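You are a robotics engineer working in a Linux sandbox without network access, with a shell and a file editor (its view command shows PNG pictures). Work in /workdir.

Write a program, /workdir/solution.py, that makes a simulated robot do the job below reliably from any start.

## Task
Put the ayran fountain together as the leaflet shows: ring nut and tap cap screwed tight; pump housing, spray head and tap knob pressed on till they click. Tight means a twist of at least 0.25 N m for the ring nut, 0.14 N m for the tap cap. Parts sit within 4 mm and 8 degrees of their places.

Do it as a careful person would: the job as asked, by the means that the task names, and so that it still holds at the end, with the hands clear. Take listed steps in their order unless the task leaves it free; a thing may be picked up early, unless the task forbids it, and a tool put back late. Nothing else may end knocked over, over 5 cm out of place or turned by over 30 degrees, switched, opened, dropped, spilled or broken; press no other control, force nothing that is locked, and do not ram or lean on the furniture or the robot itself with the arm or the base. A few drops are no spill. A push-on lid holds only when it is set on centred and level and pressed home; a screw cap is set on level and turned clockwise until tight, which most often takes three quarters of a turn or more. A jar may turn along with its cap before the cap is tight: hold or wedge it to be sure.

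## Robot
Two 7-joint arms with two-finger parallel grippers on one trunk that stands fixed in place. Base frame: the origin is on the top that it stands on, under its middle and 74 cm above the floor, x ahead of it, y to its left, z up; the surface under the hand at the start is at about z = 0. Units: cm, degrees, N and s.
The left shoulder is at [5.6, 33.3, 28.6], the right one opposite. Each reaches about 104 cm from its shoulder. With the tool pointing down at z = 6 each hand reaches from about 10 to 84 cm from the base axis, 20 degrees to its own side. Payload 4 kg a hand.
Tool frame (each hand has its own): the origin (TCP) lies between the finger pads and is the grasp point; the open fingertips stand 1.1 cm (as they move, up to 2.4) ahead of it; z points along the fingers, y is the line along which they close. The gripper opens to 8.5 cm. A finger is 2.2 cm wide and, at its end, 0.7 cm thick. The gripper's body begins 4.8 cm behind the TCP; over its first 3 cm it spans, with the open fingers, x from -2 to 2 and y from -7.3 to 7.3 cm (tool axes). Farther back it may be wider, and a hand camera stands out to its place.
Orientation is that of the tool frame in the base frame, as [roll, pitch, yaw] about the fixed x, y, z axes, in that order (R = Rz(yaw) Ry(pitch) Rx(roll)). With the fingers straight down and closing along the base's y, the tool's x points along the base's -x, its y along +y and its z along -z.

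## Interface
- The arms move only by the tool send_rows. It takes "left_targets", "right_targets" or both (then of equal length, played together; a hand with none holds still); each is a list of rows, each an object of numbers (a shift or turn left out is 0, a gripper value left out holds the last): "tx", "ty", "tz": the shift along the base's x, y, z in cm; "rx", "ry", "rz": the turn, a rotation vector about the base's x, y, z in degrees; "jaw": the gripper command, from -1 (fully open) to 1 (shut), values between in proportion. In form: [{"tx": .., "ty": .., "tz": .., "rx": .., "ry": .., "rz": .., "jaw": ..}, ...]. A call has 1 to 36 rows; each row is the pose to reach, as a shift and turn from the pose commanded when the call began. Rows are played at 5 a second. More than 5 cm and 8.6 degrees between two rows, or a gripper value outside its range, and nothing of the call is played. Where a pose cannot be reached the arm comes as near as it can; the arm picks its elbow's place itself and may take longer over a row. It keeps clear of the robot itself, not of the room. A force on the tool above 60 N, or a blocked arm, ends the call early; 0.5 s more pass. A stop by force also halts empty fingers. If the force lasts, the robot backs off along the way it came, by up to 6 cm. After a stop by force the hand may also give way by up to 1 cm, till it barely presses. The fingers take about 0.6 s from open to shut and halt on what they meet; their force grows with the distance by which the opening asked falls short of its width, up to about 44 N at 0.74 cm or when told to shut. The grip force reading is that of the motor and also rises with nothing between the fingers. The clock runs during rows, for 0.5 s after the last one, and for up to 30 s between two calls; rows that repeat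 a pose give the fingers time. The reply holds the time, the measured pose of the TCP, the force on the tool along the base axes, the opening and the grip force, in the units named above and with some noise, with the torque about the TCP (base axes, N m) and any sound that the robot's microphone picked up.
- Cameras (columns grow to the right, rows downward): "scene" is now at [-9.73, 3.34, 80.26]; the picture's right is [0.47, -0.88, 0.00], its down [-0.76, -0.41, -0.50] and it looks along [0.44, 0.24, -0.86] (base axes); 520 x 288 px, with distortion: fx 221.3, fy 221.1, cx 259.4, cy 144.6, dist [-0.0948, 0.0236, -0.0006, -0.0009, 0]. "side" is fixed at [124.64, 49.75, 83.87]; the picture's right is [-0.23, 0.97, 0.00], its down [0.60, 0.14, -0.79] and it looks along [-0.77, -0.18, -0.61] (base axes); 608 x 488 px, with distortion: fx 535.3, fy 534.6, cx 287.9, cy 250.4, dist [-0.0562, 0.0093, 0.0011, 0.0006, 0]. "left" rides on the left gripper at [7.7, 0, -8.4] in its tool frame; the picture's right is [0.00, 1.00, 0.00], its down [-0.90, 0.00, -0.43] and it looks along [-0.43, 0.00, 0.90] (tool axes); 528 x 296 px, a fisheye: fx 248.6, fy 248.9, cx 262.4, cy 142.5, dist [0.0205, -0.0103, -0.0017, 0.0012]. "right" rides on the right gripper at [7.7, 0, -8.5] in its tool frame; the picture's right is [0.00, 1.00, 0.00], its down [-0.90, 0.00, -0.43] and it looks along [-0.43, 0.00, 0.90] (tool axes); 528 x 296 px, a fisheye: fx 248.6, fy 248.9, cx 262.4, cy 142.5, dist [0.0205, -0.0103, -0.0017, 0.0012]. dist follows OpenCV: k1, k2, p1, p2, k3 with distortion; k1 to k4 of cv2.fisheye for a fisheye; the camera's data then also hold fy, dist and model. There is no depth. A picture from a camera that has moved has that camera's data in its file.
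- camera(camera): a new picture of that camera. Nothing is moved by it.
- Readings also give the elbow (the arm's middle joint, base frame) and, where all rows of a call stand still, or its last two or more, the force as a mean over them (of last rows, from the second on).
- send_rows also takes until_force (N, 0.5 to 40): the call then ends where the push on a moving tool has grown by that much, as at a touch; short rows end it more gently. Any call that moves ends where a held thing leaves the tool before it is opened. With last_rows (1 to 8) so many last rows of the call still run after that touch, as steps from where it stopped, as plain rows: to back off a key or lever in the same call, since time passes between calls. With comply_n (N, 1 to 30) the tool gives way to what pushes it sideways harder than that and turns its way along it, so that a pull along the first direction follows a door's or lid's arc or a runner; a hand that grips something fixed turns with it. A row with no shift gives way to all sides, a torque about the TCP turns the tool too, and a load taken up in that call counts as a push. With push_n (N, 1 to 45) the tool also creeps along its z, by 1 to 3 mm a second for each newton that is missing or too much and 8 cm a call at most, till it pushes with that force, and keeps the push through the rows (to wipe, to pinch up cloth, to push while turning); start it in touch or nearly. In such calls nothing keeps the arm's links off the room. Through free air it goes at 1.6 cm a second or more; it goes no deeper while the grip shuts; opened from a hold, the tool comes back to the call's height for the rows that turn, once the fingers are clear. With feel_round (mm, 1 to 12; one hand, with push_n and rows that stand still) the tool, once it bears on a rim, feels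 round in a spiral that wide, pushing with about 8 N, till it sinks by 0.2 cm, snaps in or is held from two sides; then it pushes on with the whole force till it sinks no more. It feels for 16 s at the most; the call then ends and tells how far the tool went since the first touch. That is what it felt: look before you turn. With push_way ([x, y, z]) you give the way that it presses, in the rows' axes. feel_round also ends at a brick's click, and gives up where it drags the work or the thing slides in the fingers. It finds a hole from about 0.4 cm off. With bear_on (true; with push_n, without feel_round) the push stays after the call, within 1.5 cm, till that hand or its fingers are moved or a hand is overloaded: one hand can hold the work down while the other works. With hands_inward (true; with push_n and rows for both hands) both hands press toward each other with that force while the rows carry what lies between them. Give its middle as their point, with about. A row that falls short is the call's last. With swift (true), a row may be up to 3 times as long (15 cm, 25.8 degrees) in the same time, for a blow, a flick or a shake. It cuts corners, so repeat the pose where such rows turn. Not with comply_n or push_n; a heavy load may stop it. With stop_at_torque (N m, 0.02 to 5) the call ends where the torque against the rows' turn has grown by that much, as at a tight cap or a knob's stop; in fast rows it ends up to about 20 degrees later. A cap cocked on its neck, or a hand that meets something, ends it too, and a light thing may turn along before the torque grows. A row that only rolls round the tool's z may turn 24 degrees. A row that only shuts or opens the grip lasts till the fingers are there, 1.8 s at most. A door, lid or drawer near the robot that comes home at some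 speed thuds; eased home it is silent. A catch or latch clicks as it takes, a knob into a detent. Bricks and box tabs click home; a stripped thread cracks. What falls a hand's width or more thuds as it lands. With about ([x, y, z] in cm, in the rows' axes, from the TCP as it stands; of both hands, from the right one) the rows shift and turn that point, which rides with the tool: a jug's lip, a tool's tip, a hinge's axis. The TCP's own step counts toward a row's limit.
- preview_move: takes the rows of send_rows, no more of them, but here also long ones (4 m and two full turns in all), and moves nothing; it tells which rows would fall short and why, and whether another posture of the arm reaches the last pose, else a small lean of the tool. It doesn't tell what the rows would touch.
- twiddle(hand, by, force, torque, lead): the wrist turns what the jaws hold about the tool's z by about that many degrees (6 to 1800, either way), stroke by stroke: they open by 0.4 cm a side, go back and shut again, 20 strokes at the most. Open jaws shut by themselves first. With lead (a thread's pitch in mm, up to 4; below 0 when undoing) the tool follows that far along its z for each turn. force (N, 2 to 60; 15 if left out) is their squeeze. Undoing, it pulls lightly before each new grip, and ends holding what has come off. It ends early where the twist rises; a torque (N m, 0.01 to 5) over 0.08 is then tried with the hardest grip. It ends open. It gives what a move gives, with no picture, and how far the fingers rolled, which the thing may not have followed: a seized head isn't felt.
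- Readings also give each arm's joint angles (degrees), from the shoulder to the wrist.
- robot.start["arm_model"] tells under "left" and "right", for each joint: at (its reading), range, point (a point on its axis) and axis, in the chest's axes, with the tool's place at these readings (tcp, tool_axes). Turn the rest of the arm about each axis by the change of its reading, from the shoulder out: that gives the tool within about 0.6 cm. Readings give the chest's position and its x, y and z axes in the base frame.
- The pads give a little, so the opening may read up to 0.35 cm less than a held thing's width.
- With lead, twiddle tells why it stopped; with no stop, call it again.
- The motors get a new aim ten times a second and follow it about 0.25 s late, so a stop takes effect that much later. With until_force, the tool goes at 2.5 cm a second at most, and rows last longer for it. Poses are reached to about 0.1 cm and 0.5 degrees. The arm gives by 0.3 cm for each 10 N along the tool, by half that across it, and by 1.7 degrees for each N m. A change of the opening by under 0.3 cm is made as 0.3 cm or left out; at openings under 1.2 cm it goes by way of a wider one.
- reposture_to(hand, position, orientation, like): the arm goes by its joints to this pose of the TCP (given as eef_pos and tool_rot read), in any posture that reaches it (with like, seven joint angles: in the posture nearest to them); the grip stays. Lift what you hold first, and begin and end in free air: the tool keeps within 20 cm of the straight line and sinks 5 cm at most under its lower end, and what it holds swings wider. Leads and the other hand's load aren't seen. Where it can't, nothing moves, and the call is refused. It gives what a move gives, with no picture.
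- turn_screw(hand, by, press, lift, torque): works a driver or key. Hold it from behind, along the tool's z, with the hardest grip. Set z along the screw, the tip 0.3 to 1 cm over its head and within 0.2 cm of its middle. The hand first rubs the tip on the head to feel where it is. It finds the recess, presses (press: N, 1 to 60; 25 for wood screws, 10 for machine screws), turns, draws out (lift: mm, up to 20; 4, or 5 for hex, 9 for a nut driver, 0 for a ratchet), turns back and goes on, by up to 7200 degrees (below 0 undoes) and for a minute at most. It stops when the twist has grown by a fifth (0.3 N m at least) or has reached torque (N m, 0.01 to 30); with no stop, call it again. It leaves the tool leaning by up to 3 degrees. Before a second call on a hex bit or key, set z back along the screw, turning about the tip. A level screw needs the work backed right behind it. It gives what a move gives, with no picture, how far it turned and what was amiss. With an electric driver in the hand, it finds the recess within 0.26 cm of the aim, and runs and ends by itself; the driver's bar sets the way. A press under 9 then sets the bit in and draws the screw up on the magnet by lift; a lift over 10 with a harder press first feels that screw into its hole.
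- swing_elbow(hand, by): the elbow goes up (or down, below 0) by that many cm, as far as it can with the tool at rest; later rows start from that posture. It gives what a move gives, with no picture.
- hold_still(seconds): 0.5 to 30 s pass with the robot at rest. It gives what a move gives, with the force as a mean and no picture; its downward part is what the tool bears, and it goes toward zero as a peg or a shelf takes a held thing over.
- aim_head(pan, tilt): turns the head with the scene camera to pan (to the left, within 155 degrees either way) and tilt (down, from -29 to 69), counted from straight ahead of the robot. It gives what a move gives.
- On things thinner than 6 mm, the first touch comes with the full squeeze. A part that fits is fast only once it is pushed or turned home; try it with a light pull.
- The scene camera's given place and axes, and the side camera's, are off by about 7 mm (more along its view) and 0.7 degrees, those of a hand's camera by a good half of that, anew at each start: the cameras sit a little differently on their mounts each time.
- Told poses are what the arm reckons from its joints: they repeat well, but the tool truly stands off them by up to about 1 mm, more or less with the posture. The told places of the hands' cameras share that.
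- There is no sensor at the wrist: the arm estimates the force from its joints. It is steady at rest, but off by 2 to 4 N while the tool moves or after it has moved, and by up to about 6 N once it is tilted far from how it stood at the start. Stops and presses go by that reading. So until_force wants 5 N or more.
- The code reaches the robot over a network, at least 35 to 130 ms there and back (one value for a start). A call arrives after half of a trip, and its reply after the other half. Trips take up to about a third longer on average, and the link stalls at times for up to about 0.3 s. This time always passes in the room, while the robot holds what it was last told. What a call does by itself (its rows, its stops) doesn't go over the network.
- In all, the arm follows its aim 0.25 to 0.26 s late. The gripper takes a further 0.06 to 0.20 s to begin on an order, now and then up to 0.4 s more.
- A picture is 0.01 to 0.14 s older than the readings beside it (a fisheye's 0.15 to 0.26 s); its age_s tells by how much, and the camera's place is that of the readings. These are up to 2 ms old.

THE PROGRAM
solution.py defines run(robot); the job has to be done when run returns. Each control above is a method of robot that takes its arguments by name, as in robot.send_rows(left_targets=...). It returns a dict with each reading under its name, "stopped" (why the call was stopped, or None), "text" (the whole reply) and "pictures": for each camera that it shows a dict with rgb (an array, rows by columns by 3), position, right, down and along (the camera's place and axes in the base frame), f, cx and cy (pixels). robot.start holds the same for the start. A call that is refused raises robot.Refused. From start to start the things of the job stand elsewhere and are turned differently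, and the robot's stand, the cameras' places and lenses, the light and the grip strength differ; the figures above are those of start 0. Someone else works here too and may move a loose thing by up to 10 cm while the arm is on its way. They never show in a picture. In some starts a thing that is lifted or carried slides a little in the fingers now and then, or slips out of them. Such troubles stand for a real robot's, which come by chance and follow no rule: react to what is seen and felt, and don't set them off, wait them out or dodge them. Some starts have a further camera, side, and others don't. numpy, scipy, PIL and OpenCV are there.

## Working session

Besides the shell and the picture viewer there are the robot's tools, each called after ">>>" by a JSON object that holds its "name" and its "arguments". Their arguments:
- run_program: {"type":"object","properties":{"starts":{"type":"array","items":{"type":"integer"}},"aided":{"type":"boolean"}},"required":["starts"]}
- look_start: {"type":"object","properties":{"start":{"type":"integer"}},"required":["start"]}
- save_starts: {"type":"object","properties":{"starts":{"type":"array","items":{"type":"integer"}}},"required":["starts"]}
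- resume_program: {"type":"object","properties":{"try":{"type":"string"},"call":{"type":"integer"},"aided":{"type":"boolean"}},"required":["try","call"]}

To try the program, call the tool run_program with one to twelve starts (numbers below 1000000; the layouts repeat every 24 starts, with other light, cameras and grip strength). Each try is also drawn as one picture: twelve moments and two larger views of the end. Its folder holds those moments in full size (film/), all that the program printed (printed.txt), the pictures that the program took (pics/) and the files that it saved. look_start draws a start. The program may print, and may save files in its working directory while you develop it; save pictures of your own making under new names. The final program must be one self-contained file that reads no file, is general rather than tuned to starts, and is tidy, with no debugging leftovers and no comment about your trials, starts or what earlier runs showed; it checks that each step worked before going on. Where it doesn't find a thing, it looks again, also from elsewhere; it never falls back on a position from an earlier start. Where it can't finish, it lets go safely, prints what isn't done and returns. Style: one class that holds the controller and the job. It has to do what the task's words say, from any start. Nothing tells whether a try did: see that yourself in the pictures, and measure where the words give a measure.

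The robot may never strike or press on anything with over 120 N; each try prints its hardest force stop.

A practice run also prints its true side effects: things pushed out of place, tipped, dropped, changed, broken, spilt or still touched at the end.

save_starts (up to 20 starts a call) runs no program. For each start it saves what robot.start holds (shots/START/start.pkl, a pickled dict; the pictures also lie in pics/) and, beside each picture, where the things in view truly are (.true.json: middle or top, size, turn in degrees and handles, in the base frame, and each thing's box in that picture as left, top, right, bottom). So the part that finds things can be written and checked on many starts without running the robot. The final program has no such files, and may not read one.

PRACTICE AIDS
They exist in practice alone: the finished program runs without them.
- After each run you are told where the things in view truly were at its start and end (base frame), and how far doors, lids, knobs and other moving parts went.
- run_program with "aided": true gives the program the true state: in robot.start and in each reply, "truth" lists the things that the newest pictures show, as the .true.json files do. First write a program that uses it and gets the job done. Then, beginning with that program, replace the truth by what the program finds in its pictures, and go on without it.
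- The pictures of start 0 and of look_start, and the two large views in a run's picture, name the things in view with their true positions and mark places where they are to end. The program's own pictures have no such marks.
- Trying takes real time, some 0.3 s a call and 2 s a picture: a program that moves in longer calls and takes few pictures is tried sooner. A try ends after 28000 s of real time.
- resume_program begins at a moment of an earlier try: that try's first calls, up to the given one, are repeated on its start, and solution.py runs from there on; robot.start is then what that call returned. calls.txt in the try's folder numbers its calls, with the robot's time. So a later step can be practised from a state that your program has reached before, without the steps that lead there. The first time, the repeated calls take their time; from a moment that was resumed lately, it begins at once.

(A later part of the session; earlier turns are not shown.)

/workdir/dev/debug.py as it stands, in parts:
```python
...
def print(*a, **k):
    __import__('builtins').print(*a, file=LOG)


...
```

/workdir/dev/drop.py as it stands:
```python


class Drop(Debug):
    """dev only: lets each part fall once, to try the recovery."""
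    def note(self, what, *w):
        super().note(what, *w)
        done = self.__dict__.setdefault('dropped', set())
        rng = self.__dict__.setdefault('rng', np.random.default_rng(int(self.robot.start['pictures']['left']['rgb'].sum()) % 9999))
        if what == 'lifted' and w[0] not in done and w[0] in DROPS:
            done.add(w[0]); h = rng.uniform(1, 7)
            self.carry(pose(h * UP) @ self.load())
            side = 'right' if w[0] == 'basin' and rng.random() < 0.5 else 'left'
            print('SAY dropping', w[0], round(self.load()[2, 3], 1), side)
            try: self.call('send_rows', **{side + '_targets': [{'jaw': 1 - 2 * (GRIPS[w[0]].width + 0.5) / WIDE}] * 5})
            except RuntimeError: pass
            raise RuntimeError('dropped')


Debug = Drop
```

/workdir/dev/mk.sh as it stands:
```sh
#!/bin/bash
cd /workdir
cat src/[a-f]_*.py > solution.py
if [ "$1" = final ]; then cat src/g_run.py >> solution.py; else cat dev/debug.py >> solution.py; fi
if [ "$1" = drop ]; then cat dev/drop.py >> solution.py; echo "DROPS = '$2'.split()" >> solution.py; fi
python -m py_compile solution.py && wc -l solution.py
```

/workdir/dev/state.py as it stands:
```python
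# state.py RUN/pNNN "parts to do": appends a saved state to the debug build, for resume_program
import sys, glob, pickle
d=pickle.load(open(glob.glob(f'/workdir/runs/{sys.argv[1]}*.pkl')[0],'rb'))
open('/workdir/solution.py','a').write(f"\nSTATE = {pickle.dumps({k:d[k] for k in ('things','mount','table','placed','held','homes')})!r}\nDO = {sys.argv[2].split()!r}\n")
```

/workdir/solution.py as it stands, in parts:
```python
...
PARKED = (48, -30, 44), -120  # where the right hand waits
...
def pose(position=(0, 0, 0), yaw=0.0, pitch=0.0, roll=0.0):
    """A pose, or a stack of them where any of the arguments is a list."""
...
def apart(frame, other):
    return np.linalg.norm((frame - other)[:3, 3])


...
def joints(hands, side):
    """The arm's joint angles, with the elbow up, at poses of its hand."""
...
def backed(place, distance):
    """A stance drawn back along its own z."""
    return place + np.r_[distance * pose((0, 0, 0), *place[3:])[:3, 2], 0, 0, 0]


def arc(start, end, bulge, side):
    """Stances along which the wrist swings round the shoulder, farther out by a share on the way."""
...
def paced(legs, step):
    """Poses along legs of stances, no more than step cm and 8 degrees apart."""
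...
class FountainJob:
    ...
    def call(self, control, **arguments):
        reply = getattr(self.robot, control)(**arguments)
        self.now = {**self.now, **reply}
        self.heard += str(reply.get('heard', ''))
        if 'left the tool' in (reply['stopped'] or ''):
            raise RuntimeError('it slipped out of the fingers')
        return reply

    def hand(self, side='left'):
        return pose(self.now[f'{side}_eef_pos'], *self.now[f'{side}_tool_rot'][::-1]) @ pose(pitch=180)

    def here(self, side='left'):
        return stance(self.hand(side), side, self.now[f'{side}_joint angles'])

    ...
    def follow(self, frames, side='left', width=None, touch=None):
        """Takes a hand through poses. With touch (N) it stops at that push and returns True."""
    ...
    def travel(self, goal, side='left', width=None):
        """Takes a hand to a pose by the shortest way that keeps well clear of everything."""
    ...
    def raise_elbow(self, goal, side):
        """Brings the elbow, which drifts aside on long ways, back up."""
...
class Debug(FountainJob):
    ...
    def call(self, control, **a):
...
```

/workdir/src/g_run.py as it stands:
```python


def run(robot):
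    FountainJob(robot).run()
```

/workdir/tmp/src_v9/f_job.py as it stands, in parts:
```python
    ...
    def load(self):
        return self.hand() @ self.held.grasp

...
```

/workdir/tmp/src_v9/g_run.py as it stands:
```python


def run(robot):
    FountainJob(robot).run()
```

```bash
cd /workdir && awk '/^\[519\]/{f=1} /^\[595\]/{f=0} f' runs/059_start330/log.txt | grep -vE "   cand|      lie" | cut -c1-260 | head -50; grep -B3 "inspected" runs/059_start330/log.txt | grep -E "inspected" | cut -c1-200; ls runs/059_start330 | head -20
```

```text
[519] SAY knob: the knob is nowhere to be seen | widths 8.52 5.01 hand [  28.6   42.6   24.3 -269.9   -0.2   -0.2] true None
[521] ==== knob t=1225.8
[521] travel left [  31.7   24.8   36.  -180.     0.     0. ] cost 18 gap 4.4
[525] sighted basin p150 sup 0.77 shift [-0.05 -0.02] 
[525] travel left [ 53.1  56.3  36.  -90.    0.    0. ] cost 27 gap 4.8
[529] travel left [  53.1   68.3   36.  -270.     0.     0. ] cost 23 gap 29.0
[534] travel left [ 35.  76.  36. -90.   0.   0.] cost 23 gap 17.5
[539] travel left [ 35.  48.  36. -90.   0.   0.] cost 19 gap 17.5
[541] travel left [ 35.  22.  36. -90.   0.   0.] cost 19 gap 3.6
[545] travel left [ 35. -10.  36. -90.   0.   0.] cost 22 gap 4.5
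[549] travel left [  35.   -8.   36. -270.    0.    0.] cost 23 gap 22.0
[554] travel left [  35.   18.   36. -270.    0.    0.] cost 18 gap 5.9
[556] travel left [  35.   44.   36. -270.    0.    0.] cost 19 gap 3.6
[560] travel left [  35.   62.   36. -270.    0.    0.] cost 13 gap 16.5
[564] travel left [  24.   78.   36. -180.    0.    0.] cost 14 gap 11.8
[568] travel left [  42.   70.   36. -180.    0.    0.] cost 14 gap 12.8
[570] travel left [  50.   45.   36. -180.    0.    0.] cost 18 gap 17.9
[572] travel left [  30.   50.   36. -180.    0.    0.] cost 14 gap 16.7
[574] travel left [  48.   15.   36. -180.    0.    0.] cost 28 gap 11.0
[578] travel left [  24.    8.   36. -180.    0.    0.] cost 17 gap 9.8
[580] travel left [  30.  -14.   36. -180.    0.    0.] cost 16 gap 13.3
[583] travel left [  18.8   91.5   24.4 -120.     0.     0. ] cost 111 gap 1.5
[586] travel left [  24.8   81.1   10.4 -180.     0.     0. ] cost 36 gap 2.2
[588] inspected knob p170 support 0.63 tilt 53 at [13.28 80.98  0.  ]
[588] righting knob 53 cost 0.8 least 0.5 (0, 1.0, 5, array([0.1]), array([  14.,   80.,    4., -208.,  -20.,  -13.]), array([ 32.,  75.,   3., -60.,  32.,  -0.]))
[588] travel left [  14.9   78.2    9.  -207.6  -19.6  -12.6] cost 22 gap 3.9
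[593] SAY knob: the fingers did not close on it | widths 0.0 5.01 hand [  13.7   80.4    3.5 -207.5  -19.4  -12.8] true None
[388] inspected cap p110 support 0.96 tilt 0 at [51.71 67.39  0.  ]
[490] inspected knob p137 support 0.00 tilt 68 at [29.47 51.03  0.  ]
[518] inspected knob p148 support 0.00 tilt 88 at [29.99 43.15  0.  ]
[588] inspected knob p170 support 0.63 tilt 53 at [13.28 80.98  0.  ]
[612] inspected knob p177 support 0.00 tilt 90 at [28.17 42.86  0.  ]
[620] inspected knob p181 support 0.00 tilt 91 at [29.47 47.98  0.  ]
[658] inspected knob p193 support 0.00 tilt 90 at [29.32 46.45  0.  ]
[666] inspected knob p197 support 0.00 tilt 41 at [ 5.92 89.41  0.  ]
[690] inspected knob p208 support 0.00 tilt 100 at [29.1  49.46  0.  ]
[710] inspected knob p215 support 0.00 tilt 114 at [29.01 47.21  0.  ]
[722] inspected knob p219 support 0.00 tilt 86 at [28.12 43.75  0.  ]
[780] inspected knob p238 support 0.00 tilt 180 at [28.52 50.96  0.  ]
[800] inspected knob p245 support 0.00 tilt 87 at [29.97 43.6   0.  ]
[808] inspected knob p249 support 0.00 tilt 113 at [29.11 46.55  0.  ]
[848] inspected knob p261 support 0.00 tilt 0 at [ 6.   90.19  0.  ]
[874] inspected knob p272 support 0.00 tilt 90 at [28.91 51.16  0.  ]
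[894] inspected knob p279 support 0.00 tilt 90 at [28.1  43.94  0.  ]
[902] inspected knob p283 support 0.00 tilt 113 at [29.13 46.33  0.  ]
[938] inspected knob p295 support 0.00 tilt 114 at [28.93 48.14  0.  ]
[970] inspected knob p306 support 0.00 tilt 65 at [32.07 50.97  0.  ]
[990] inspected knob p313 support 0.00 tilt 90 at [28.35 42.88  0.  ]
[998] inspected knob p317 support 0.00 tilt 114 at [28.72 49.83  0.  ]
calls.txt
film
film.png
log.txt
p001_survey.pkl
p002_survey.pkl
p003_survey.pkl
p004_survey.pkl
p005_survey.pkl
p006_survey.pkl
p007_survey.pkl
p008_survey.pkl
p009_survey.pkl
p010_survey.pkl
p011_survey.pkl
p012_survey.pkl
p013_survey.pkl
p014_survey.pkl
p015_tray.pkl
p016_tray.pkl
```

```bash
cd /workdir && awk '/^\[406\]/{f=1} /==== knob/{f=0} f' runs/059_start332/log.txt | grep -vE "   cand|      lie" | cut -c1-260 | head -70
```

```text
[406] SAY cap: it slipped out of the fingers | widths 0.0 4.99 hand [  49.1   37.1   26.4 -180.4    0.2   -0.1] true None
[408] ==== cap t=896.5
[408] travel left [  28.2   26.4   36.  -180.     0.     0. ] cost 17 gap 4.2
[412] sighted basin p116 sup 0.72 shift [-0.03  0.05] 
[412] travel left [ 49.1  31.   36.  -90.    0.    0. ] cost 15 gap 5.0
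[414] travel left [  49.1   43.    36.  -270.     0.     0. ] cost 23 gap 14.0
[418] travel left [ 52.   36.9   9.6 -90.    0.    0. ] cost 30 gap 7.5
[421] travel left [  52.    36.9    9.6 -180.     0.     0. ] cost 12 gap 7.5
[423] travel left [  52.    36.9    9.6 -270.     0.     0. ] cost 12 gap 7.4
[427] inspected cap p122 support 0.81 tilt 180 at [52.15 36.94  0.  ]
[427] righting cap 180 cost 7.5 least 6.2 (90, 0.8, 5, array([0.]), array([  53.,   38.,    3., -135.,  -40.,    0.]), array([  47.,   69.,    3., -240.,   50.,    0.]))
[427] travel left [  55.6   40.3    7.3 -135.5  -40.     0. ] cost 20 gap 4.8
[433] gripped cap p123 w 3.28 stance [  52.9   37.6    2.7 -135.8  -39.9    0. ] belief [ 0.03  0.01 -1.53] F [0.2, -0.4, -0.1]
[435] lifted cap p124 w 3.28 stance [  52.9   37.7    5.8 -135.8  -39.9    0. ] belief [ 0.03  0.01 -1.53] F [0.0, -1.2, 1.0]
[437] travel left [  46.    71.5    7.5 -240.4   50.1   -0.5] cost 86 gap 4.3
[442] hover cap p125 w 3.23 stance [  47.2   69.5    5.6 -240.4   50.2   -0.6] belief [ 0.03  0.01 -1.53] F [-4.2, -1.7, -0.7]
[444] set cap 1.55 true None
[446] travel left [ 48.1  61.9  36.  -90.    0.    0. ] cost 56 gap 3.6
[451] travel left [  48.1   73.9   36.  -270.     0.     0. ] cost 23 gap 29.9
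[457] travel left [ 48.9  68.5  11.2 -90.    0.    0. ] cost 23 gap 7.9
[462] travel left [  48.9   68.5   11.2 -180.     0.     0. ] cost 12 gap 7.8
[466] travel left [  48.9   68.5   11.2 -270.     0.     0. ] cost 12 gap 7.8
[470] inspected cap p131 support 0.76 tilt 90 at [48.87 68.51  0.  ]
[470] righting cap 90 cost 0.6 least 0.5 (0, 0.8, 5, array([0.3]), array([ 50.,  67.,   3., -56.,  50.,  -0.]), array([  32.,   71.,    3., -240.,  -40.,    0.]))
[470] travel left [ 52.5  63.1   6.4 -56.   50.   -0. ] cost 56 gap 6.6
[472] send_rows stopped: stopped in row 10 (left hand): the arm was blocked (upper arm on something outside); the commanded pose is now the measured one | heard None
[473] SAY cap: the left hand did not get where it was sent | widths 4.73 4.99 hand [ 65.5  59.8  18.2 -75.4  44.7   2.3] true None
[475] ==== cap t=1047.4
[475] travel left [  28.2   26.4   36.  -180.     0.     0. ] cost 36 gap 4.4
[479] sighted basin p133 sup 0.71 shift [-0.02  0.02] 
[479] travel left [ 48.9  62.5  36.  -90.    0.    0. ] cost 29 gap 4.7
[483] travel left [  48.9   74.5   36.  -270.     0.     0. ] cost 23 gap 30.7
[489] travel left [ 48.9  68.5  11.2 -90.    0.    0. ] cost 23 gap 7.9
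[494] travel left [  48.9   68.5   11.2 -180.     0.     0. ] cost 12 gap 7.8
[498] travel left [  48.9   68.5   11.2 -270.     0.     0. ] cost 12 gap 7.9
[502] inspected cap p139 support 0.77 tilt 90 at [48.87 68.53  0.  ]
[502] righting cap 90 cost 1.4 least 0.4 (0, 0.8, 5, array([0.]), array([  50.,   67.,    3., -236.,  -40.,    0.]), array([ 49.,  67.,   3., -60.,  50.,  -0.]))
[502] travel left [  52.    63.9    7.3 -236.1  -40.     0. ] cost 9 gap 4.5
[508] gripped cap p140 w 3.23 stance [  49.8   67.     2.7 -236.1  -39.6   -0.2] belief [ 1.27 -0.04 -2.52] F [0.7, 0.2, 1.7]
[510] lifted cap p141 w 3.23 stance [  49.8   67.     5.7 -236.1  -39.5   -0.3] belief [ 1.27 -0.04 -2.52] F [-0.1, 1.7, -1.0]
[512] travel left [ 49.9  64.9   7.5 -60.   50.4  -0.2] cost 40 gap 6.9
[517] hover cap p142 w 3.23 stance [ 48.7  66.9   5.6 -60.3  50.3  -0.4] belief [ 1.27 -0.04 -2.52] F [2.0, 0.5, 0.1]
[519] set cap -0.01 true None
[521] travel left [ 48.1  61.9  36.  -90.    0.    0. ] cost 22 gap 5.9
[525] travel left [  48.1   73.9   36.  -270.     0.     0. ] cost 23 gap 29.8
[531] travel left [ 48.2  67.8   9.6 -90.    0.    0. ] cost 30 gap 7.5
[536] travel left [  48.2   67.8    9.6 -180.     0.     0. ] cost 12 gap 6.4
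[540] travel left [  48.2   67.8    9.6 -270.     0.     0. ] cost 12 gap 6.7
[544] inspected cap p148 support 0.95 tilt 0 at [48.22 67.79  0.  ]
[544] plan cap [3.3] [0. 0. 0.]
[544] travel left [  48.2   67.8    8.9 -135.     0.     0. ] cost 17 gap 5.8
[548] sighted cap p149 sup 0.98 shift [ 0.   -0.03] 
[552] sighted cap p150 sup 0.91 shift [-0.05 -0.04] 
[553] gripped cap p151 w 3.28 stance [  48.2   67.8    2.7 -134.9   -0.2    0.1] belief [-0.01  0.06 -2.71] F [-0.1, -0.8, -0.2]
[555] lifted cap p152 w 3.28 stance [  48.2   67.8    5.7 -134.9   -0.2    0.1] belief [-0.01  0.06 -2.71] F [0.1, -0.6, -1.3]
[557] travel left [  42.8   23.5   30.3 -205.8   -0.2    0.1] cost 40 gap 3.8
[562] hover cap p153 w 3.28 stance [  42.8   23.5   27.3 -206.     0.1    0.3] belief [-0.01  0.06 -2.71] F [-1.1, -1.8, 0.6]
[564] sighted basin p154 sup 0.67 shift [0.03 0.09] 
[565] set cap 19.35 true None
[567] travel left [  42.7   23.5   26.  -210.     0.     0. ] cost 5 gap 1.9
[570] twiddle cap None 720.0 5 [  42.72   23.54   21.77 -389.9    -0.3    -0.5 ]
[574] twiddle stopped: the twist at the wrist rose to the torque asked for | heard None
[574] twiddle cap the twist at the wrist rose to the torque asked for 359.0 4 [  42.71   23.54   21.63 -165.2     0.1     0.2 ]
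[575] travel left [  42.7   23.5   25.9 -165.     0.     0. ] cost 3 gap 2.2
[577] pressed cap 7 -0.01  1.61
[578] travel left [  42.7   23.5   28.3 -165.     0.     0. ] cost 4 gap 2.5
[580] sighted cap p155 sup 0.67 shift [0.02 0.08] 
```

View /workdir/runs/059_start330/film.png

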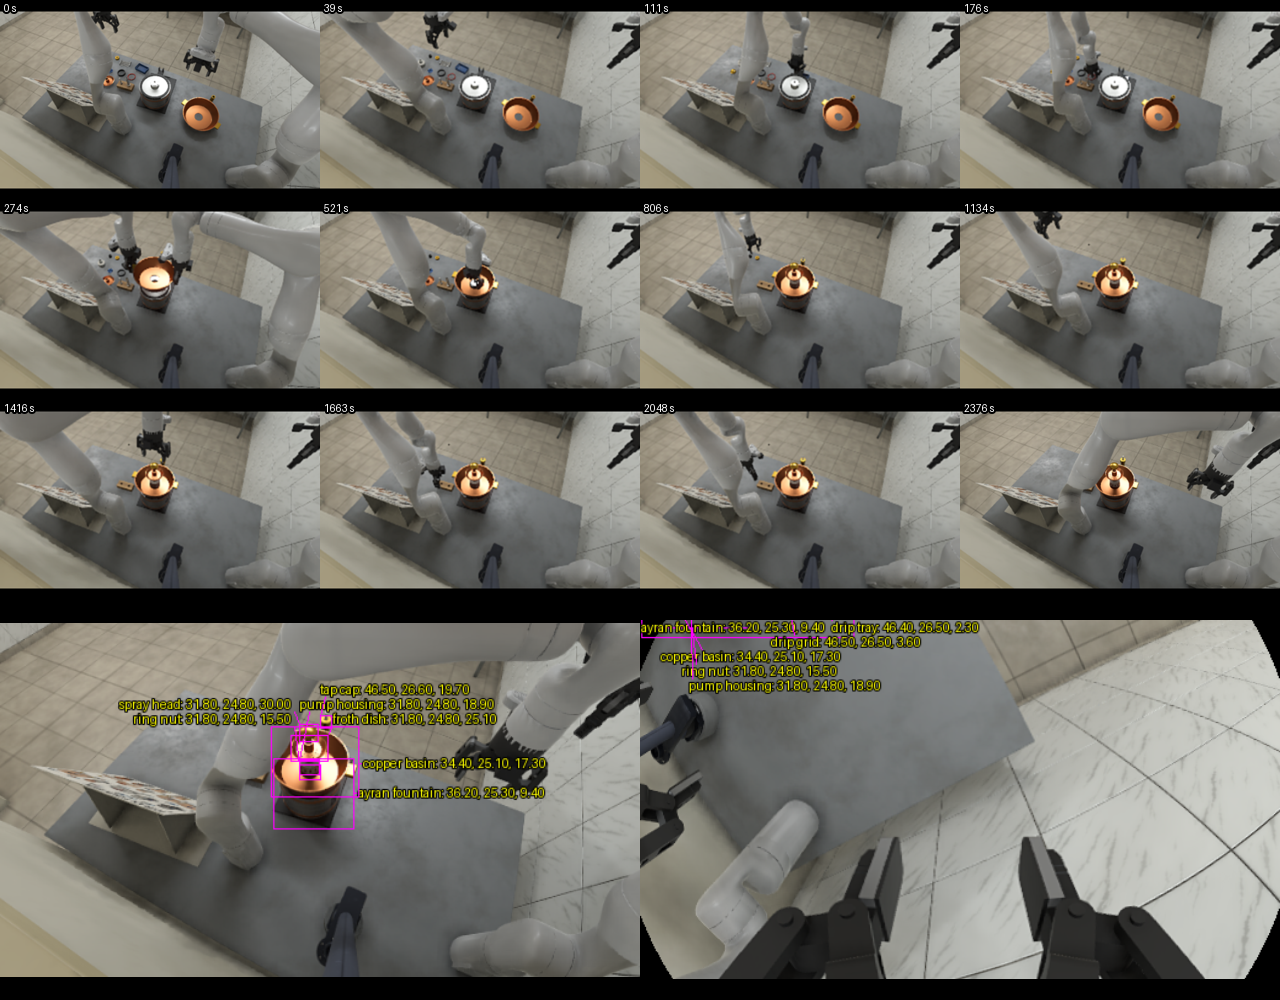

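```bash
cd /workdir && sed -n 468,476p runs/059_start332/calls.txt | cut -c1-400; python - <<'E'
import pickle,cv2,numpy as np
ims=[]
for f in ['runs/059_start332/p132_cap.pkl','runs/059_start330/p169_knob.pkl','runs/059_start330/p170_knob.pkl','runs/059_start330/p171_knob.pkl']:
    p=pickle.load(open(f,'rb')); print(f,p['q'],p['tcp'],p['rpy']); ims.append(p['rgb'])
cv2.imwrite('tmp/v.png',cv2.cvtColor(np.vstack([np.hstack(ims[:2]),np.hstack(ims[2:])]),cv2.COLOR_RGB2BGR))
E
ls runs/059_start332/film
```

```text
468 1023.6 s reposture_to
469 1024.8 s send_rows
470 1024.8 s camera
471 1039.9 s send_rows
472 1043.2 s send_rows
473 1043.2 s camera
474 1044.8 s send_rows
475 1047.4 s send_rows
476 1051.4 s send_rows
runs/059_start332/p132_cap.pkl [19.2, 69.8, 72.2, 57.7, -20.5, 71.4, -77.7] [65.52, 59.78, 18.16] [177.7, -44.7, 104.6]
runs/059_start330/p169_knob.pkl [-74.1, 42.9, 8.7, 54.5, -5.8, 82.7, 21.0] [18.73, 91.67, 24.39] [-179.8, -0.2, 60.2]
runs/059_start330/p170_knob.pkl [-72.2, 40.1, -5.7, 88.5, 4.7, 51.6, 65.0] [24.84, 81.01, 10.35] [180.0, 0.0, -0.1]
runs/059_start330/p171_knob.pkl [-60.5, 40.0, 13.4, 117.9, 49.6, 11.2, 51.5] [13.72, 80.35, 3.5] [-167.2, 19.4, -27.5]
00_0s.png
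01_37s.png
02_68s.png
03_129s.png
04_187s.png
05_235s.png
06_385s.png
07_568s.png
08_792s.png
09_1096s.png
10_1215s.png
11_1394s.png
```

View /workdir/tmp/v.png

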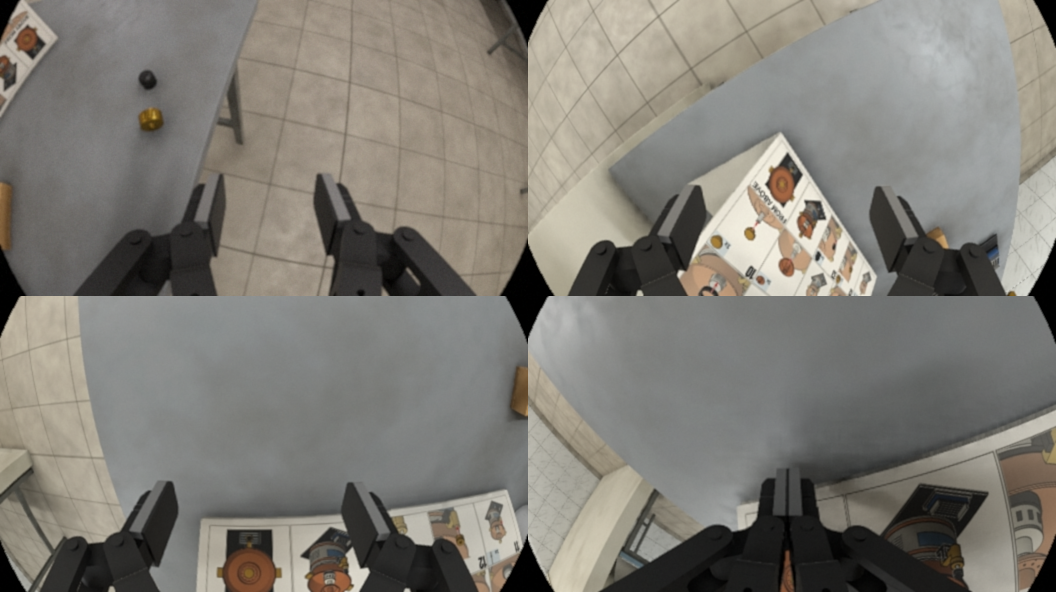

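View /workdir/runs/059_start332/film.png

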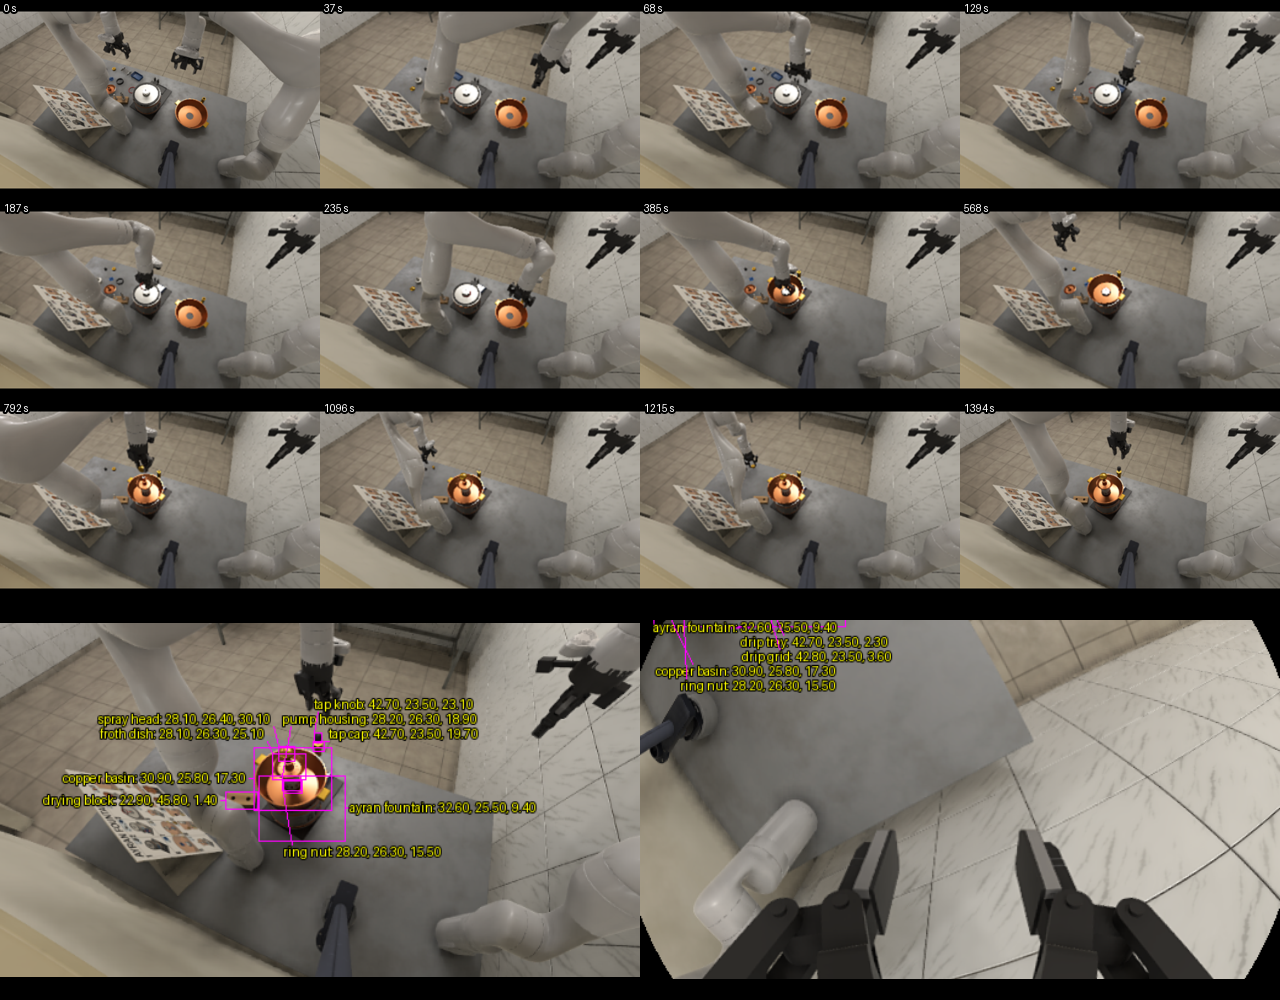

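```bash
cd /workdir && for r in runs/0{18,23,24,25,28,29,3?,40,59}_*; do [ -f $r/log.txt ] && awk -v r=$r '/left the tool/{h=$0; sub(/.*heard/,"",h)} /SAY.*slipped/{s=$0; sub(/.*SAY /,"",s); sub(/: it.*hand/,"",s); sub(/true.*/,"",s); f=1} /inspected/ && f{t=$0; sub(/.*support/,"",t); print r, s, "|", h, "|", t; f=0}' $r/log.txt; done | cut -c1-200 | head -90
```

```text
runs/033_start260 knob it slipped out of the fingers |  None |  0.98 tilt 0 at [44.96 74.96  0.  ] true [45.0, 74.9, 1.2] 0
runs/034_start270 grid: it slipped out of the fingers |  None |  0.71 tilt 0 at [41.55 39.39  0.  ] true [41.5, 39.4, 1.0] 0
runs/034_start270 gasket: it slipped out of the fingers |  thud |  0.92 tilt 0 at [29.82 19.86  0.  ] true [29.7, 19.9, 0.4] 180
runs/035_start253 head [  31.    63.3   23.2 -152.9    0.3   -0.5]  |  thud |  0.79 tilt 57 at [26.74 73.27  0.  ] true [26.9, 73.2, 1.8] 56
runs/035_start254 housing [  41.1   59.1   24.8 -144.9    0.4   -0.1]  |  thud |  0.89 tilt 0 at [45.4  68.28 -0.  ] true [45.4, 68.4, 2.6] 0
runs/035_start262 basin [  34.2    6.5    7.5 -110.8    1.    -0.2]  |  None |  0.86 tilt 0 at [29.97 -4.73  0.  ] true [32.6, -5.6, 3.0] 0
runs/035_start262 dish [  25.2   63.3   11.7 -135.3    0.1   -0.2]  |  None |  0.05 tilt 0 at [24.3  61.42  0.  ] true [33.0, 60.9, 1.7] 0
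runs/035_start262 cap [  46.    69.8   10.7 -139.7    0.1   -0.4]  |  None |  0.96 tilt 0 at [46.07 70.42  0.  ] true [46.0, 70.4, 0.8] 0
runs/035_start262 cap [  49.2   58.1   22.1 -150.8    0.1    0. ]  |  thud |  0.96 tilt 0 at [47.66 62.98  0.  ] true [47.6, 63.0, 0.8] 0
runs/035_start280 housing [  40.4   74.3   22.9 -129.7    0.2    0.1]  |  thud |  0.91 tilt 0 at [39.06 52.31  0.  ] true [38.9, 52.3, 2.6] 0
runs/035_start280 head [  32.8   77.4   19.4 -119.4    0.4    0.2]  |  thud |  0.92 tilt 0 at [25.7  65.92 -0.  ] true [25.6, 65.9, 1.4] 0
runs/035_start280 head [  25.7   65.9   18.4 -174.4   -0.3   -0.1]  |  None |  0.73 tilt 36 at [21.71 61.14 -0.  ] true [21.6, 61.1, 1.8] 56
runs/035_start280 cap [  53.8   60.4   21.2 -148.2    0.1   -0.3]  |  thud |  0.98 tilt 0 at [53.   64.08 -0.  ] true [52.9, 64.1, 0.8] 0
runs/035_start282 housing [  40.4   74.     8.6 -126.6    0.4    0. ]  |  None |  0.91 tilt 0 at [39.79 74.82 -0.  ] true [39.9, 74.8, 2.6] 0
runs/035_start282 head [  31.5   75.3   11.  -115.6    0.3    0.1]  |  None |  0.87 tilt 58 at [31.91 75.55  0.  ] true [32.1, 75.7, 1.8] 56
runs/035_start282 head [  38.    35.6   32.3 -181.4    0.1   -0.2]  |  thud |  0.39 tilt 180 at [50.61 66.97 -0.  ] true [40.1, 86.1, 1.4] 0
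runs/036_start283 gasket: it slipped out of the fingers |  thud |  0.37 tilt 0 at [30.87 41.76 -0.  ] true [31.1, 41.5, 2.0] 36
runs/037_start287 grid: it slipped out of the fingers |  None |  0.70 tilt 0 at [50.41 57.19 -0.  ] true [50.4, 57.2, 1.0] 0
runs/038_start292 riser: it slipped out of the fingers |  None |  0.33 tilt 180 at [24.99 41.86  0.  ] true [39.2, 55.7, 1.2] 94
runs/038_start292 riser: it slipped out of the fingers |  None |  0.30 tilt 180 at [24.99 41.86  0.  ] true [21.0, 78.5, 1.2] 94
runs/038_start292 riser: it slipped out of the fingers |  None |  0.30 tilt 180 at [24.97 41.85  0.  ] true [48.1, 74.7, 1.2] 94
runs/039_start293 riser: it slipped out of the fingers |  None |  0.84 tilt 94 at [39.34 57.27  0.  ] true [39.5, 57.2, 1.2] 94
runs/059_start324 basin [  38.2    8.6   21.3 -118.7    0.8   -0.1]  |  None |  0.89 tilt 0 at [32.25 -2.08  0.  ]
runs/059_start324 head [  26.8   73.2   19.4 -125.1   -0.1    0.1]  |  thud |  0.92 tilt 0 at [27.35 71.33 -0.  ]
runs/059_start330 cap [  51.    67.2   10.5 -119.7   -0.2    0. ]  |  None |  0.96 tilt 0 at [51.71 67.39  0.  ]
runs/059_start330 knob [  53.2   62.3   22.  -146.3   -0.    -0.2]  |  thud, thud, thud |  0.00 tilt 68 at [29.47 51.03  0.  ]
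runs/059_start332 impeller [  38.4   46.3   23.  -147.1    0.6   -0.4]  |  thud |  0.87 tilt 0 at [37.55 49.41 -0.  ]
runs/059_start332 cap [  49.1   37.1   26.4 -180.4    0.2   -0.1]  |  thud |  0.81 tilt 180 at [52.15 36.94  0.  ]
runs/059_start334 head [  32.4   59.5   24.4 -153.7    0.4   -0.3]  |  thud |  0.85 tilt 180 at [39.97 65.02  0.  ]
```

```bash
cd /workdir && grep -l "was blocked" runs/*/log.txt; grep -h "was blocked" runs/*/log.txt | cut -c1-160; python - <<'E'
import pickle,glob,numpy as np
qs=[]
for f in glob.glob('runs/059_*/p*.pkl'):
    p=pickle.load(open(f,'rb')); qs.append((abs(p['q'][2]),p['q'][1],f,p['q']))
qs.sort(reverse=True)
for q in qs[:12]: print(q)
print(np.percentile([q[0] for q in qs],[50,90,99]))
qs.sort(key=lambda q:-q[1])
for q in qs[:12]: print(q)
E
```

```text
runs/033_start255/log.txt
runs/041_start313/log.txt
runs/059_start332/log.txt
[2438] send_rows stopped: stopped in row 14 (left hand): the arm was blocked; the commanded pose is now the measured one | heard None
[1114] send_rows stopped: stopped in row 14 (left hand): the arm was blocked (upper arm on something outside); the commanded pose is now the measured one | hear
[1119] send_rows stopped: stopped in row 14 (left hand): the arm was blocked (upper arm on something outside); the commanded pose is now the measured one | hear
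[472] send_rows stopped: stopped in row 10 (left hand): the arm was blocked (upper arm on something outside); the commanded pose is now the measured one | heard
(72.2, 69.8, 'runs/059_start332/p132_cap.pkl', [19.2, 69.8, 72.2, 57.7, -20.5, 71.4, -77.7])
(51.8, 21.0, 'runs/059_start330/p315_knob.pkl', [3.8, 21.0, 51.8, 136.8, -30.9, 33.5, -47.5])
(50.8, 23.8, 'runs/059_start330/p214_knob.pkl', [-73.4, 23.8, -50.8, 135.4, 34.3, 33.8, -4.6])
(49.7, 19.5, 'runs/059_start330/p247_knob.pkl', [5.6, 19.5, 49.7, 137.9, -29.0, 32.1, -52.3])
(47.9, -11.0, 'runs/059_start334/p047_basin.pkl', [41.3, -11.0, 47.9, 122.7, 8.8, 65.1, -77.3])
(47.9, -11.0, 'runs/059_start334/p046_basin.pkl', [41.3, -11.0, 47.9, 122.7, 8.8, 65.1, -77.3])
(46.3, -14.4, 'runs/059_start325/p047_basin.pkl', [42.6, -14.4, 46.3, 124.4, 11.3, 66.4, -78.0])
(46.3, -14.4, 'runs/059_start325/p046_basin.pkl', [42.6, -14.4, 46.3, 124.4, 11.3, 66.4, -78.0])
(46.2, -6.8, 'runs/059_start335/p057_basin.pkl', [36.0, -6.8, 46.2, 120.5, 5.0, 64.3, -82.9])
(46.2, -6.8, 'runs/059_start335/p056_basin.pkl', [36.0, -6.8, 46.2, 120.5, 5.0, 64.3, -82.9])
(45.9, -8.6, 'runs/059_start332/p047_basin.pkl', [39.4, -8.6, 45.9, 121.6, 6.6, 64.5, -75.6])
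(45.9, -8.6, 'runs/059_start332/p046_basin.pkl', [39.4, -8.6, 45.9, 121.6, 6.6, 64.5, -75.6])
[ 5.6   18.26  42.312]
(72.2, 69.8, 'runs/059_start332/p132_cap.pkl', [19.2, 69.8, 72.2, 57.7, -20.5, 71.4, -77.7])
(0.6, 68.1, 'runs/059_start330/p260_knob.pkl', [-85.2, 68.1, -0.6, 27.2, 0.2, 84.8, 24.9])
(2.8, 68.0, 'runs/059_start334/p099_head.pkl', [-73.0, 68.0, -2.8, 58.1, -32.6, 91.1, 141.3])
(1.8, 68.0, 'runs/059_start332/p125_cap.pkl', [-63.8, 68.0, -1.8, 59.2, -38.9, 86.2, 137.6])
(11.8, 67.6, 'runs/059_start330/p196_knob.pkl', [-82.5, 67.6, 11.8, 28.3, -11.0, 84.7, 28.1])
(0.4, 66.7, 'runs/059_start332/p123_cap.pkl', [-17.1, 66.7, -0.4, 60.0, -16.8, 89.9, -21.7])
(0.4, 63.9, 'runs/059_start332/p124_cap.pkl', [-17.1, 63.9, -0.4, 60.1, -16.8, 92.4, -22.5])
(4.1, 62.1, 'runs/059_start333/p025_grid.pkl', [-18.2, 62.1, 4.1, 59.9, 4.8, 81.7, 18.3])
(4.1, 62.1, 'runs/059_start333/p024_grid.pkl', [-18.2, 62.1, 4.1, 59.9, 4.8, 81.7, 18.2])
(4.4, 61.7, 'runs/059_start329/p025_grid.pkl', [-20.1, 61.7, 4.4, 60.7, 4.9, 81.1, 19.6])
(4.4, 61.7, 'runs/059_start329/p024_grid.pkl', [-20.1, 61.7, 4.4, 60.7, 4.9, 81.1, 19.6])
(4.1, 61.3, 'runs/059_start333/p023_grid.pkl', [-17.5, 61.3, 4.1, 51.2, 5.0, 91.3, 19.3])
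```

```bash
cd /workdir && cat dev/xg.sh; cat dev/ed.py; cat dev/dry.py | head -80; grep -n -B6 "was blocked" runs/041_start313/log.txt | cut -c1-220
```

```text
cd /workdir; dev/mk.sh >/dev/null; python dev/state.py 025_start132/p052 gasket; cat dev/xg.py >> solution.py; echo "$1" >> solution.py
def edit(path, pairs):
    path = '/workdir/src/' + path; s = open(path).read()
    for a, b in pairs:
        assert s.count(a) == 1, (path, a, s.count(a))
        s = s.replace(a, b)
    open(path, 'w').write(s)
def between(path, a, b, new):
    path = '/workdir/src/' + path; s = open(path).read(); i = s.index(a); k = s.index(b, i) if b else len(s)
    open(path, 'w').write(s[:i] + new + s[k:])
from off import *
import json, warnings
class Kin:
    class Refused(Exception): pass
    def __init__(s, st):
        s.H={h:pose(st[h+'_eef_pos'],*st[h+'_tool_rot'][::-1])@pose(pitch=180) for h in SIDES}; s.w={'left':8.5,'right':8.5}; s.t=0; s.n=0; s.grip=0; s.start=s.r()
    def r(s,**k):
        o={'stopped':None,'clock':s.t}
        for h,H in s.H.items():
            o[h+'_eef_pos']=H[:3,3].tolist(); o[h+'_tool_rot']=angles(H@pose(pitch=180))[::-1].tolist(); o[h+'_width']=s.w[h]; o[h+'_joint angles']=joints(H,h).tolist()
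        s.n+=1
        return {**o,**k}
    def send_rows(s,about=(0,0,0),**k):
        piv=s.H['right'][:3,3]+about
        for h in SIDES:
            rows=k.get(h+'_targets')
            if not rows: continue
            assert len(rows)<=36
            H0=s.H[h]; prev=H0
            for r in rows:
                H=H0.copy(); R=Rotation.from_rotvec([r.get(a,0) for a in('rx','ry','rz')],degrees=True).as_matrix(); H[:3,:3]=R@H0[:3,:3]
                p=piv if np.any(about) else H0[:3,3]
                H[:3,3]=p+R@(H0[:3,3]-p)+[r.get(a,0) for a in('tx','ty','tz')]
                assert np.linalg.norm((H-prev)[:3,3])<5 and np.degrees(Rotation.from_matrix(H[:3,:3]@prev[:3,:3].T).magnitude())<8.6
                prev=H
                if 'jaw' in r: s.w[h]=(1-r['jaw'])*4.25 or s.grip
            s.H[h]=prev; s.t+=0.2*len(rows)+.5
        return s.r(heard='snap')
    def twiddle(s,**k): return s.r(stopped='torque asked for')
class Dry(FountainJob):
    def look(s): return None
    def fountain_stays(s,v): return True
    def line_up(s,v): pass
    def say(s,w): raise Exception(w)
    def note(s,what,*w):
        if what=='travel' and (w[-1]<1.0 or w[3]>150): print('   ',s.stage,what,*w)
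        if what=='handier' and w[1]>2: print('   ',what,*w)
        if what=='plan' and (w[1].min()>dict(gasket=23,nut=4,cap=4,grid=4).get(w[0],3) or s.verbose): print('   ',what,*w)
    def sighted(s,name,frame,views,**k):
        if not len(views): print('   no views',name)
        return frame
    def learn_table_colour(s,v): s.nv=len(v)
    def calibrate(s,v): s.nc=len(v); return 1
    def settle(s,n,f,v): return f,float(abs(angles(f)[0]-angles(s.things[n])[0])<1)
    def best_views(s,*a): return []
    def find(s,names,views):
        for n in names:
            for m in ([n,'riser','piston'] if n=='block' else [n]): s.things[m]=true_pose(s.T,m)
        return []
    def follow(s,frames,side='left',width=None,touch=None):
        st=strain(frames,side).max()
        if st>3: print('   ',s.stage,'strain',side,round(st,1),joints(frames[strain(frames,side).argmax()],side).round())
        return super().follow(frames,side,width,touch)
    def fit_part(s,name):
        s.stage=name; s.robot.grip=GRIPS[name].width; super().fit_part(name)
    def press(s,name): s.robot.grip=0; super().press(name)
for k in (map(int,sys.argv[1:]) if sys.argv[1:] else range(24)):
    T={}
    for f in glob.glob(f'/workdir/shots/{k}/pics/*.true.json'):
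        for t in json.load(open(f))['things']: T[t['name']]=t
    rb=Kin(pickle.load(open(f'/workdir/shots/{k}/start.pkl','rb'))); j=Dry(rb); j.T=T; j.stage='survey'; j.limit=3; j.verbose=len(sys.argv)==2
    print('layout',k); t=time.time(); j.run(); print('  time',round(rb.t),'calls',rb.n,'cpu',round(time.time()-t),'views',j.nv,j.nc)
754-[1103] travel left [  11.1   52.8    9.  -277.9    9.3   15.1] cost 25 gap 3.7
755-[1107] SAY housing: the fingers met something on their way to it
756-[1109] ==== housing t=2364.4
757-[1109] travel left [  24.1   25.4   36.  -180.     0.     0. ] cost 42 gap 4.1
758-[1113] sighted basin p328 sup 0.71 shift [0.   0.07] err [-0.03 -0.01 -0.  ] yaw -0.5
759-[1113] travel left [  8.9  44.8  36.  -90.    0.    0. ] cost 24 gap 3.8
760:[1114] send_rows stopped: stopped in row 14 (left hand): the arm was blocked (upper arm on something outside); the commanded pose is now the measured one | heard None
761-[1114] SAY housing: the left hand did not get where it was sent
762-[1116] ==== housing t=2381.7
763-[1116] travel left [  24.1   25.4   36.  -180.     0.     0. ] cost 24 gap 6.1
764-[1118] sighted basin p329 sup 0.71 shift [0.03 0.05] err [-0.   -0.03 -0.  ] yaw -0.5
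765-[1118] travel left [  8.9  44.8  36.  -90.    0.    0. ] cost 24 gap 3.8
766:[1119] send_rows stopped: stopped in row 14 (left hand): the arm was blocked (upper arm on something outside); the commanded pose is now the measured one | heard None
```

```bash
cd /workdir && dev/mk.sh >/dev/null && cat >> solution.py <<'E'


def run(robot):
    j = Debug(robot); j.hindmost = 22
    j.travel(pose(*PARKED), 'right')
    q = lambda: (j.now['left_joint angles'], j.now['left_elbow'], j.now['clock'])
    for mode in ('plain', 'swing'):
        j.travel(pose((48.9, 68.5, 16.2), -270)); j.raise_elbow(pose((48.9, 68.5, 16.2), -270), 'left')
        print(mode, q())
        start, end = j.here(), np.array([52.5, 63.1, 11.4, -56, 50, 0])
        for leave, arrive in ((4, 15),):
            middle = arc(backed(start, leave), backed(end, arrive), 0, 'left')
            frames = paced([[start, middle[0]], middle, [middle[-1], end]], 4.5)
            for piece in np.array_split(frames, 5):
                j.follow(piece)
                print(len(piece), j.here().round(), q(), 'nominal', joints(piece[-1], 'left').round())
                if mode == 'swing' and abs(j.now['left_joint angles'][2]) > 10:
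                    before = j.hand()
                    r = j.call('swing_elbow', hand='left', by=30)
                    print('   swung', q(), apart(before, j.hand()), r['text'][:150].replace('\n', ' | '))
        j.travel(pose((45, 60, 36), -180))
E
```

```text
(no output)
```

>>> {"name": "run_program", "arguments": {"starts": [332], "aided": true}}

```text
start 332: the program ran to its end; ended at 71 s after 32 calls; force stops 0; side effects: none; picture: runs/060_start332/film.png
truly, at the start (base frame, cm): ayran fountain middle [32.6, 25.5, 9.4], turned 79.0 degrees; drip tray middle [47.7, 45.1, 1.1], turned 76.0 degrees; drip grid middle [49.6, 56.6, 1.0], turned 73.0 degrees; basin gasket middle [34.4, 42.5, 0.4], turned 97.0 degrees; copper basin middle [32.4, -5.4, 3.0], turned 68.0 degrees; impeller middle [37.9, 64.2, 0.9], turned 101.0 degrees; riser tube middle [23.8, 43.1, 5.8], turned 109.0 degrees; froth dish middle [28.2, 59.0, 1.7], turned 97.0 degrees; tap piston middle [22.0, 48.4, 4.6], turned 109.0 degrees; ring nut middle [38.1, 55.8, 0.8], turned 85.0 degrees; pump housing middle [31.7, 71.8, 2.6], turned 97.0 degrees; spray head middle [23.5, 72.1, 1.4], turned 97.0 degrees; tap cap middle [48.0, 67.8, 0.8], turned 110.0 degrees; tap knob middle [45.2, 74.6, 1.2], turned 114.0 degrees; drying block middle [22.9, 45.8, 1.4], turned 109.0 degrees
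truly, at the end (base frame, cm): ayran fountain middle [32.6, 25.5, 9.4], turned 79.0 degrees; drip tray middle [47.7, 45.1, 1.1], turned 76.0 degrees; drip grid middle [49.6, 56.6, 1.0], turned 73.0 degrees; basin gasket middle [34.4, 42.5, 0.4], turned 97.0 degrees; copper basin middle [32.4, -5.4, 3.0], turned 68.0 degrees; impeller middle [37.9, 64.2, 0.9], turned 101.0 degrees; riser tube middle [23.8, 43.1, 5.8], turned 109.0 degrees; froth dish middle [28.2, 59.0, 1.7], turned 97.0 degrees; tap piston middle [22.0, 48.4, 4.6], turned 109.0 degrees; ring nut middle [38.1, 55.8, 0.8], turned 85.0 degrees; pump housing middle [31.7, 71.8, 2.6], turned 97.0 degrees; spray head middle [23.5, 72.1, 1.4], turned 97.0 degrees; tap cap middle [48.0, 67.8, 0.8], turned 110.0 degrees; tap knob middle [45.2, 74.6, 1.2], turned 114.0 degrees; drying block middle [22.9, 45.8, 1.4], turned 109.0 degrees
```

```bash
cd /workdir && cat runs/060_start332/log.txt | cut -c1-330
```

```text
[0] travel right [  48.  -30.   44. -120.    0.    0.] cost 28 gap 25.8
[3] travel left [  48.9   68.5   16.2 -270.     0.     0. ] cost 36 gap 17.5
plain ([-39.9, 40.2, -0.2, 75.4, 0.2, 64.1, 129.8], [26.5, 50.81, 60.7], 18.8)
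7 [  59.   59.   20. -224.   11.   -0.] ([-28.8, 40.9, 5.2, 66.8, -14.5, 70.2, 81.5], [29.89, 46.8, 60.29], 21.2) nominal [-31.  41.   0.  66. -11.  70.  79.]
7 [  74.   57.   21. -171.   23.    0.] ([-12.9, 46.0, 19.7, 62.0, -25.1, 52.8, 26.3], [35.5, 40.28, 57.68], 23.6) nominal [-22.  46.   0.  61.  -6.  51.  15.]
7 [  76.   62.   21. -117.   35.   -0.] ([7.0, 57.0, 50.3, 56.5, -19.6, 51.7, -37.9], [41.42, 29.52, 51.09], 25.9) nominal [-12.  51.   0.  55.  34.  54. -67.]
6 [ 64.  58.  21. -71.  46.   0.] ([18.4, 68.5, 70.7, 52.3, -15.4, 80.9, -83.1], [43.7, 21.51, 43.4], 28.1) nominal [  -4.   57.    0.   50.   44.   89. -113.]
6 [ 52.  63.  11. -56.  50.  -0.] ([18.4, 75.8, 71.4, 70.6, -18.2, 72.0, -90.8], [45.09, 20.98, 38.29], 30.2) nominal [ -10.   59.    0.   69.   45.   81. -133.]
[12] travel left [  45.   60.   36. -180.    0.    0.] cost 34 gap 12.3
[16] travel left [  48.9   68.5   16.2 -270.     0.     0. ] cost 15 gap 17.5
swing ([-40.0, 40.5, -0.2, 74.8, -0.2, 64.8, 129.8], [26.59, 50.99, 60.61], 45.2)
7 [  60.   59.   20. -224.   11.    0.] ([-28.8, 41.5, 5.2, 65.7, -14.6, 71.0, 81.4], [30.21, 46.89, 60.1], 47.6) nominal [-31.  42.   0.  66. -11.  70.  79.]
7 [  74.   57.   21. -171.   24.   -0.] ([-12.6, 46.2, 20.1, 61.7, -25.4, 52.5, 26.3], [35.6, 40.19, 57.62], 50.0) nominal [-22.  46.   0.  61.  -6.  51.  15.]
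[22]   > left hand out of reach, approached as far as the arm can: row 1
   swung ([-12.7, 46.2, 20.1, 61.8, -25.4, 52.5, 26.4], [35.7, 40.19, 57.5], 50.8) 0.05477225575052193 clock: 50.8 | left_eef_pos: [74.16, 57.38, 20.56] | left_tool_rot: [-179.7, -23.7, 9.3] | left_contact_force: [-0.7, 0.3, -1.0] | left_ft_torque: [-0.13, -0.3
7 [  76.   62.   21. -117.   36.    0.] ([7.2, 57.3, 50.7, 56.6, -19.9, 51.4, -38.1], [41.5, 29.3, 50.91], 53.2) nominal [-12.  51.   0.  55.  34.  54. -67.]
[24]   > left hand out of reach, approached as far as the arm can: row 1
   swung ([-3.4, 52.0, 21.4, 55.8, 12.5, 50.5, -55.5], [39.2, 35.6, 54.31], 55.3) 0.05744562646537628 clock: 55.3 | left_eef_pos: [75.86, 62.16, 20.78] | left_tool_rot: [179.9, -35.7, 62.9] | left_contact_force: [0.1, -0.8, -0.4] | left_ft_torque: [0.28, -0.13
6 [ 64.  58.  21. -71.  46.  -0.] ([10.4, 60.5, 40.1, 50.5, 12.3, 81.3, -97.6], [42.3, 27.01, 49.0], 57.5) nominal [  -4.   57.    0.   50.   44.   89. -113.]
[26]   > left hand out of reach, approached as far as the arm can: row 1
   swung ([4.5, 57.9, 22.4, 50.3, 27.0, 83.7, -105.0], [41.7, 30.8, 50.69], 58.9) 0.0547722557505122 clock: 58.9 | left_eef_pos: [64.08, 58.25, 20.94] | left_tool_rot: [-179.9, -46.5, 108.8] | left_contact_force: [0.8, 1.1, 1.1] | left_ft_torque: [0.05, -0.08
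6 [ 52.  63.  11. -56.  50.   0.] ([2.1, 60.0, 25.2, 70.2, 26.1, 73.2, -121.5], [42.6, 32.3, 49.4], 61.0) nominal [ -10.   59.    0.   69.   45.   81. -133.]
[28]   > left hand out of reach, approached as far as the arm can: row 1
   swung ([-1.8, 58.9, 16.9, 70.1, 32.7, 75.5, -125.8], [42.09, 34.7, 50.09], 62.1) 0.04123105625617529 clock: 62.1 | left_eef_pos: [52.47, 63.07, 11.42] | left_tool_rot: [179.9, -50.1, 124.0] | left_contact_force: [0.7, 1.3, 1.1] | left_ft_torque: [0.1, 0.02, 0
[28] travel left [  45.   60.   36. -180.    0.    0.] cost 34 gap 12.4
```

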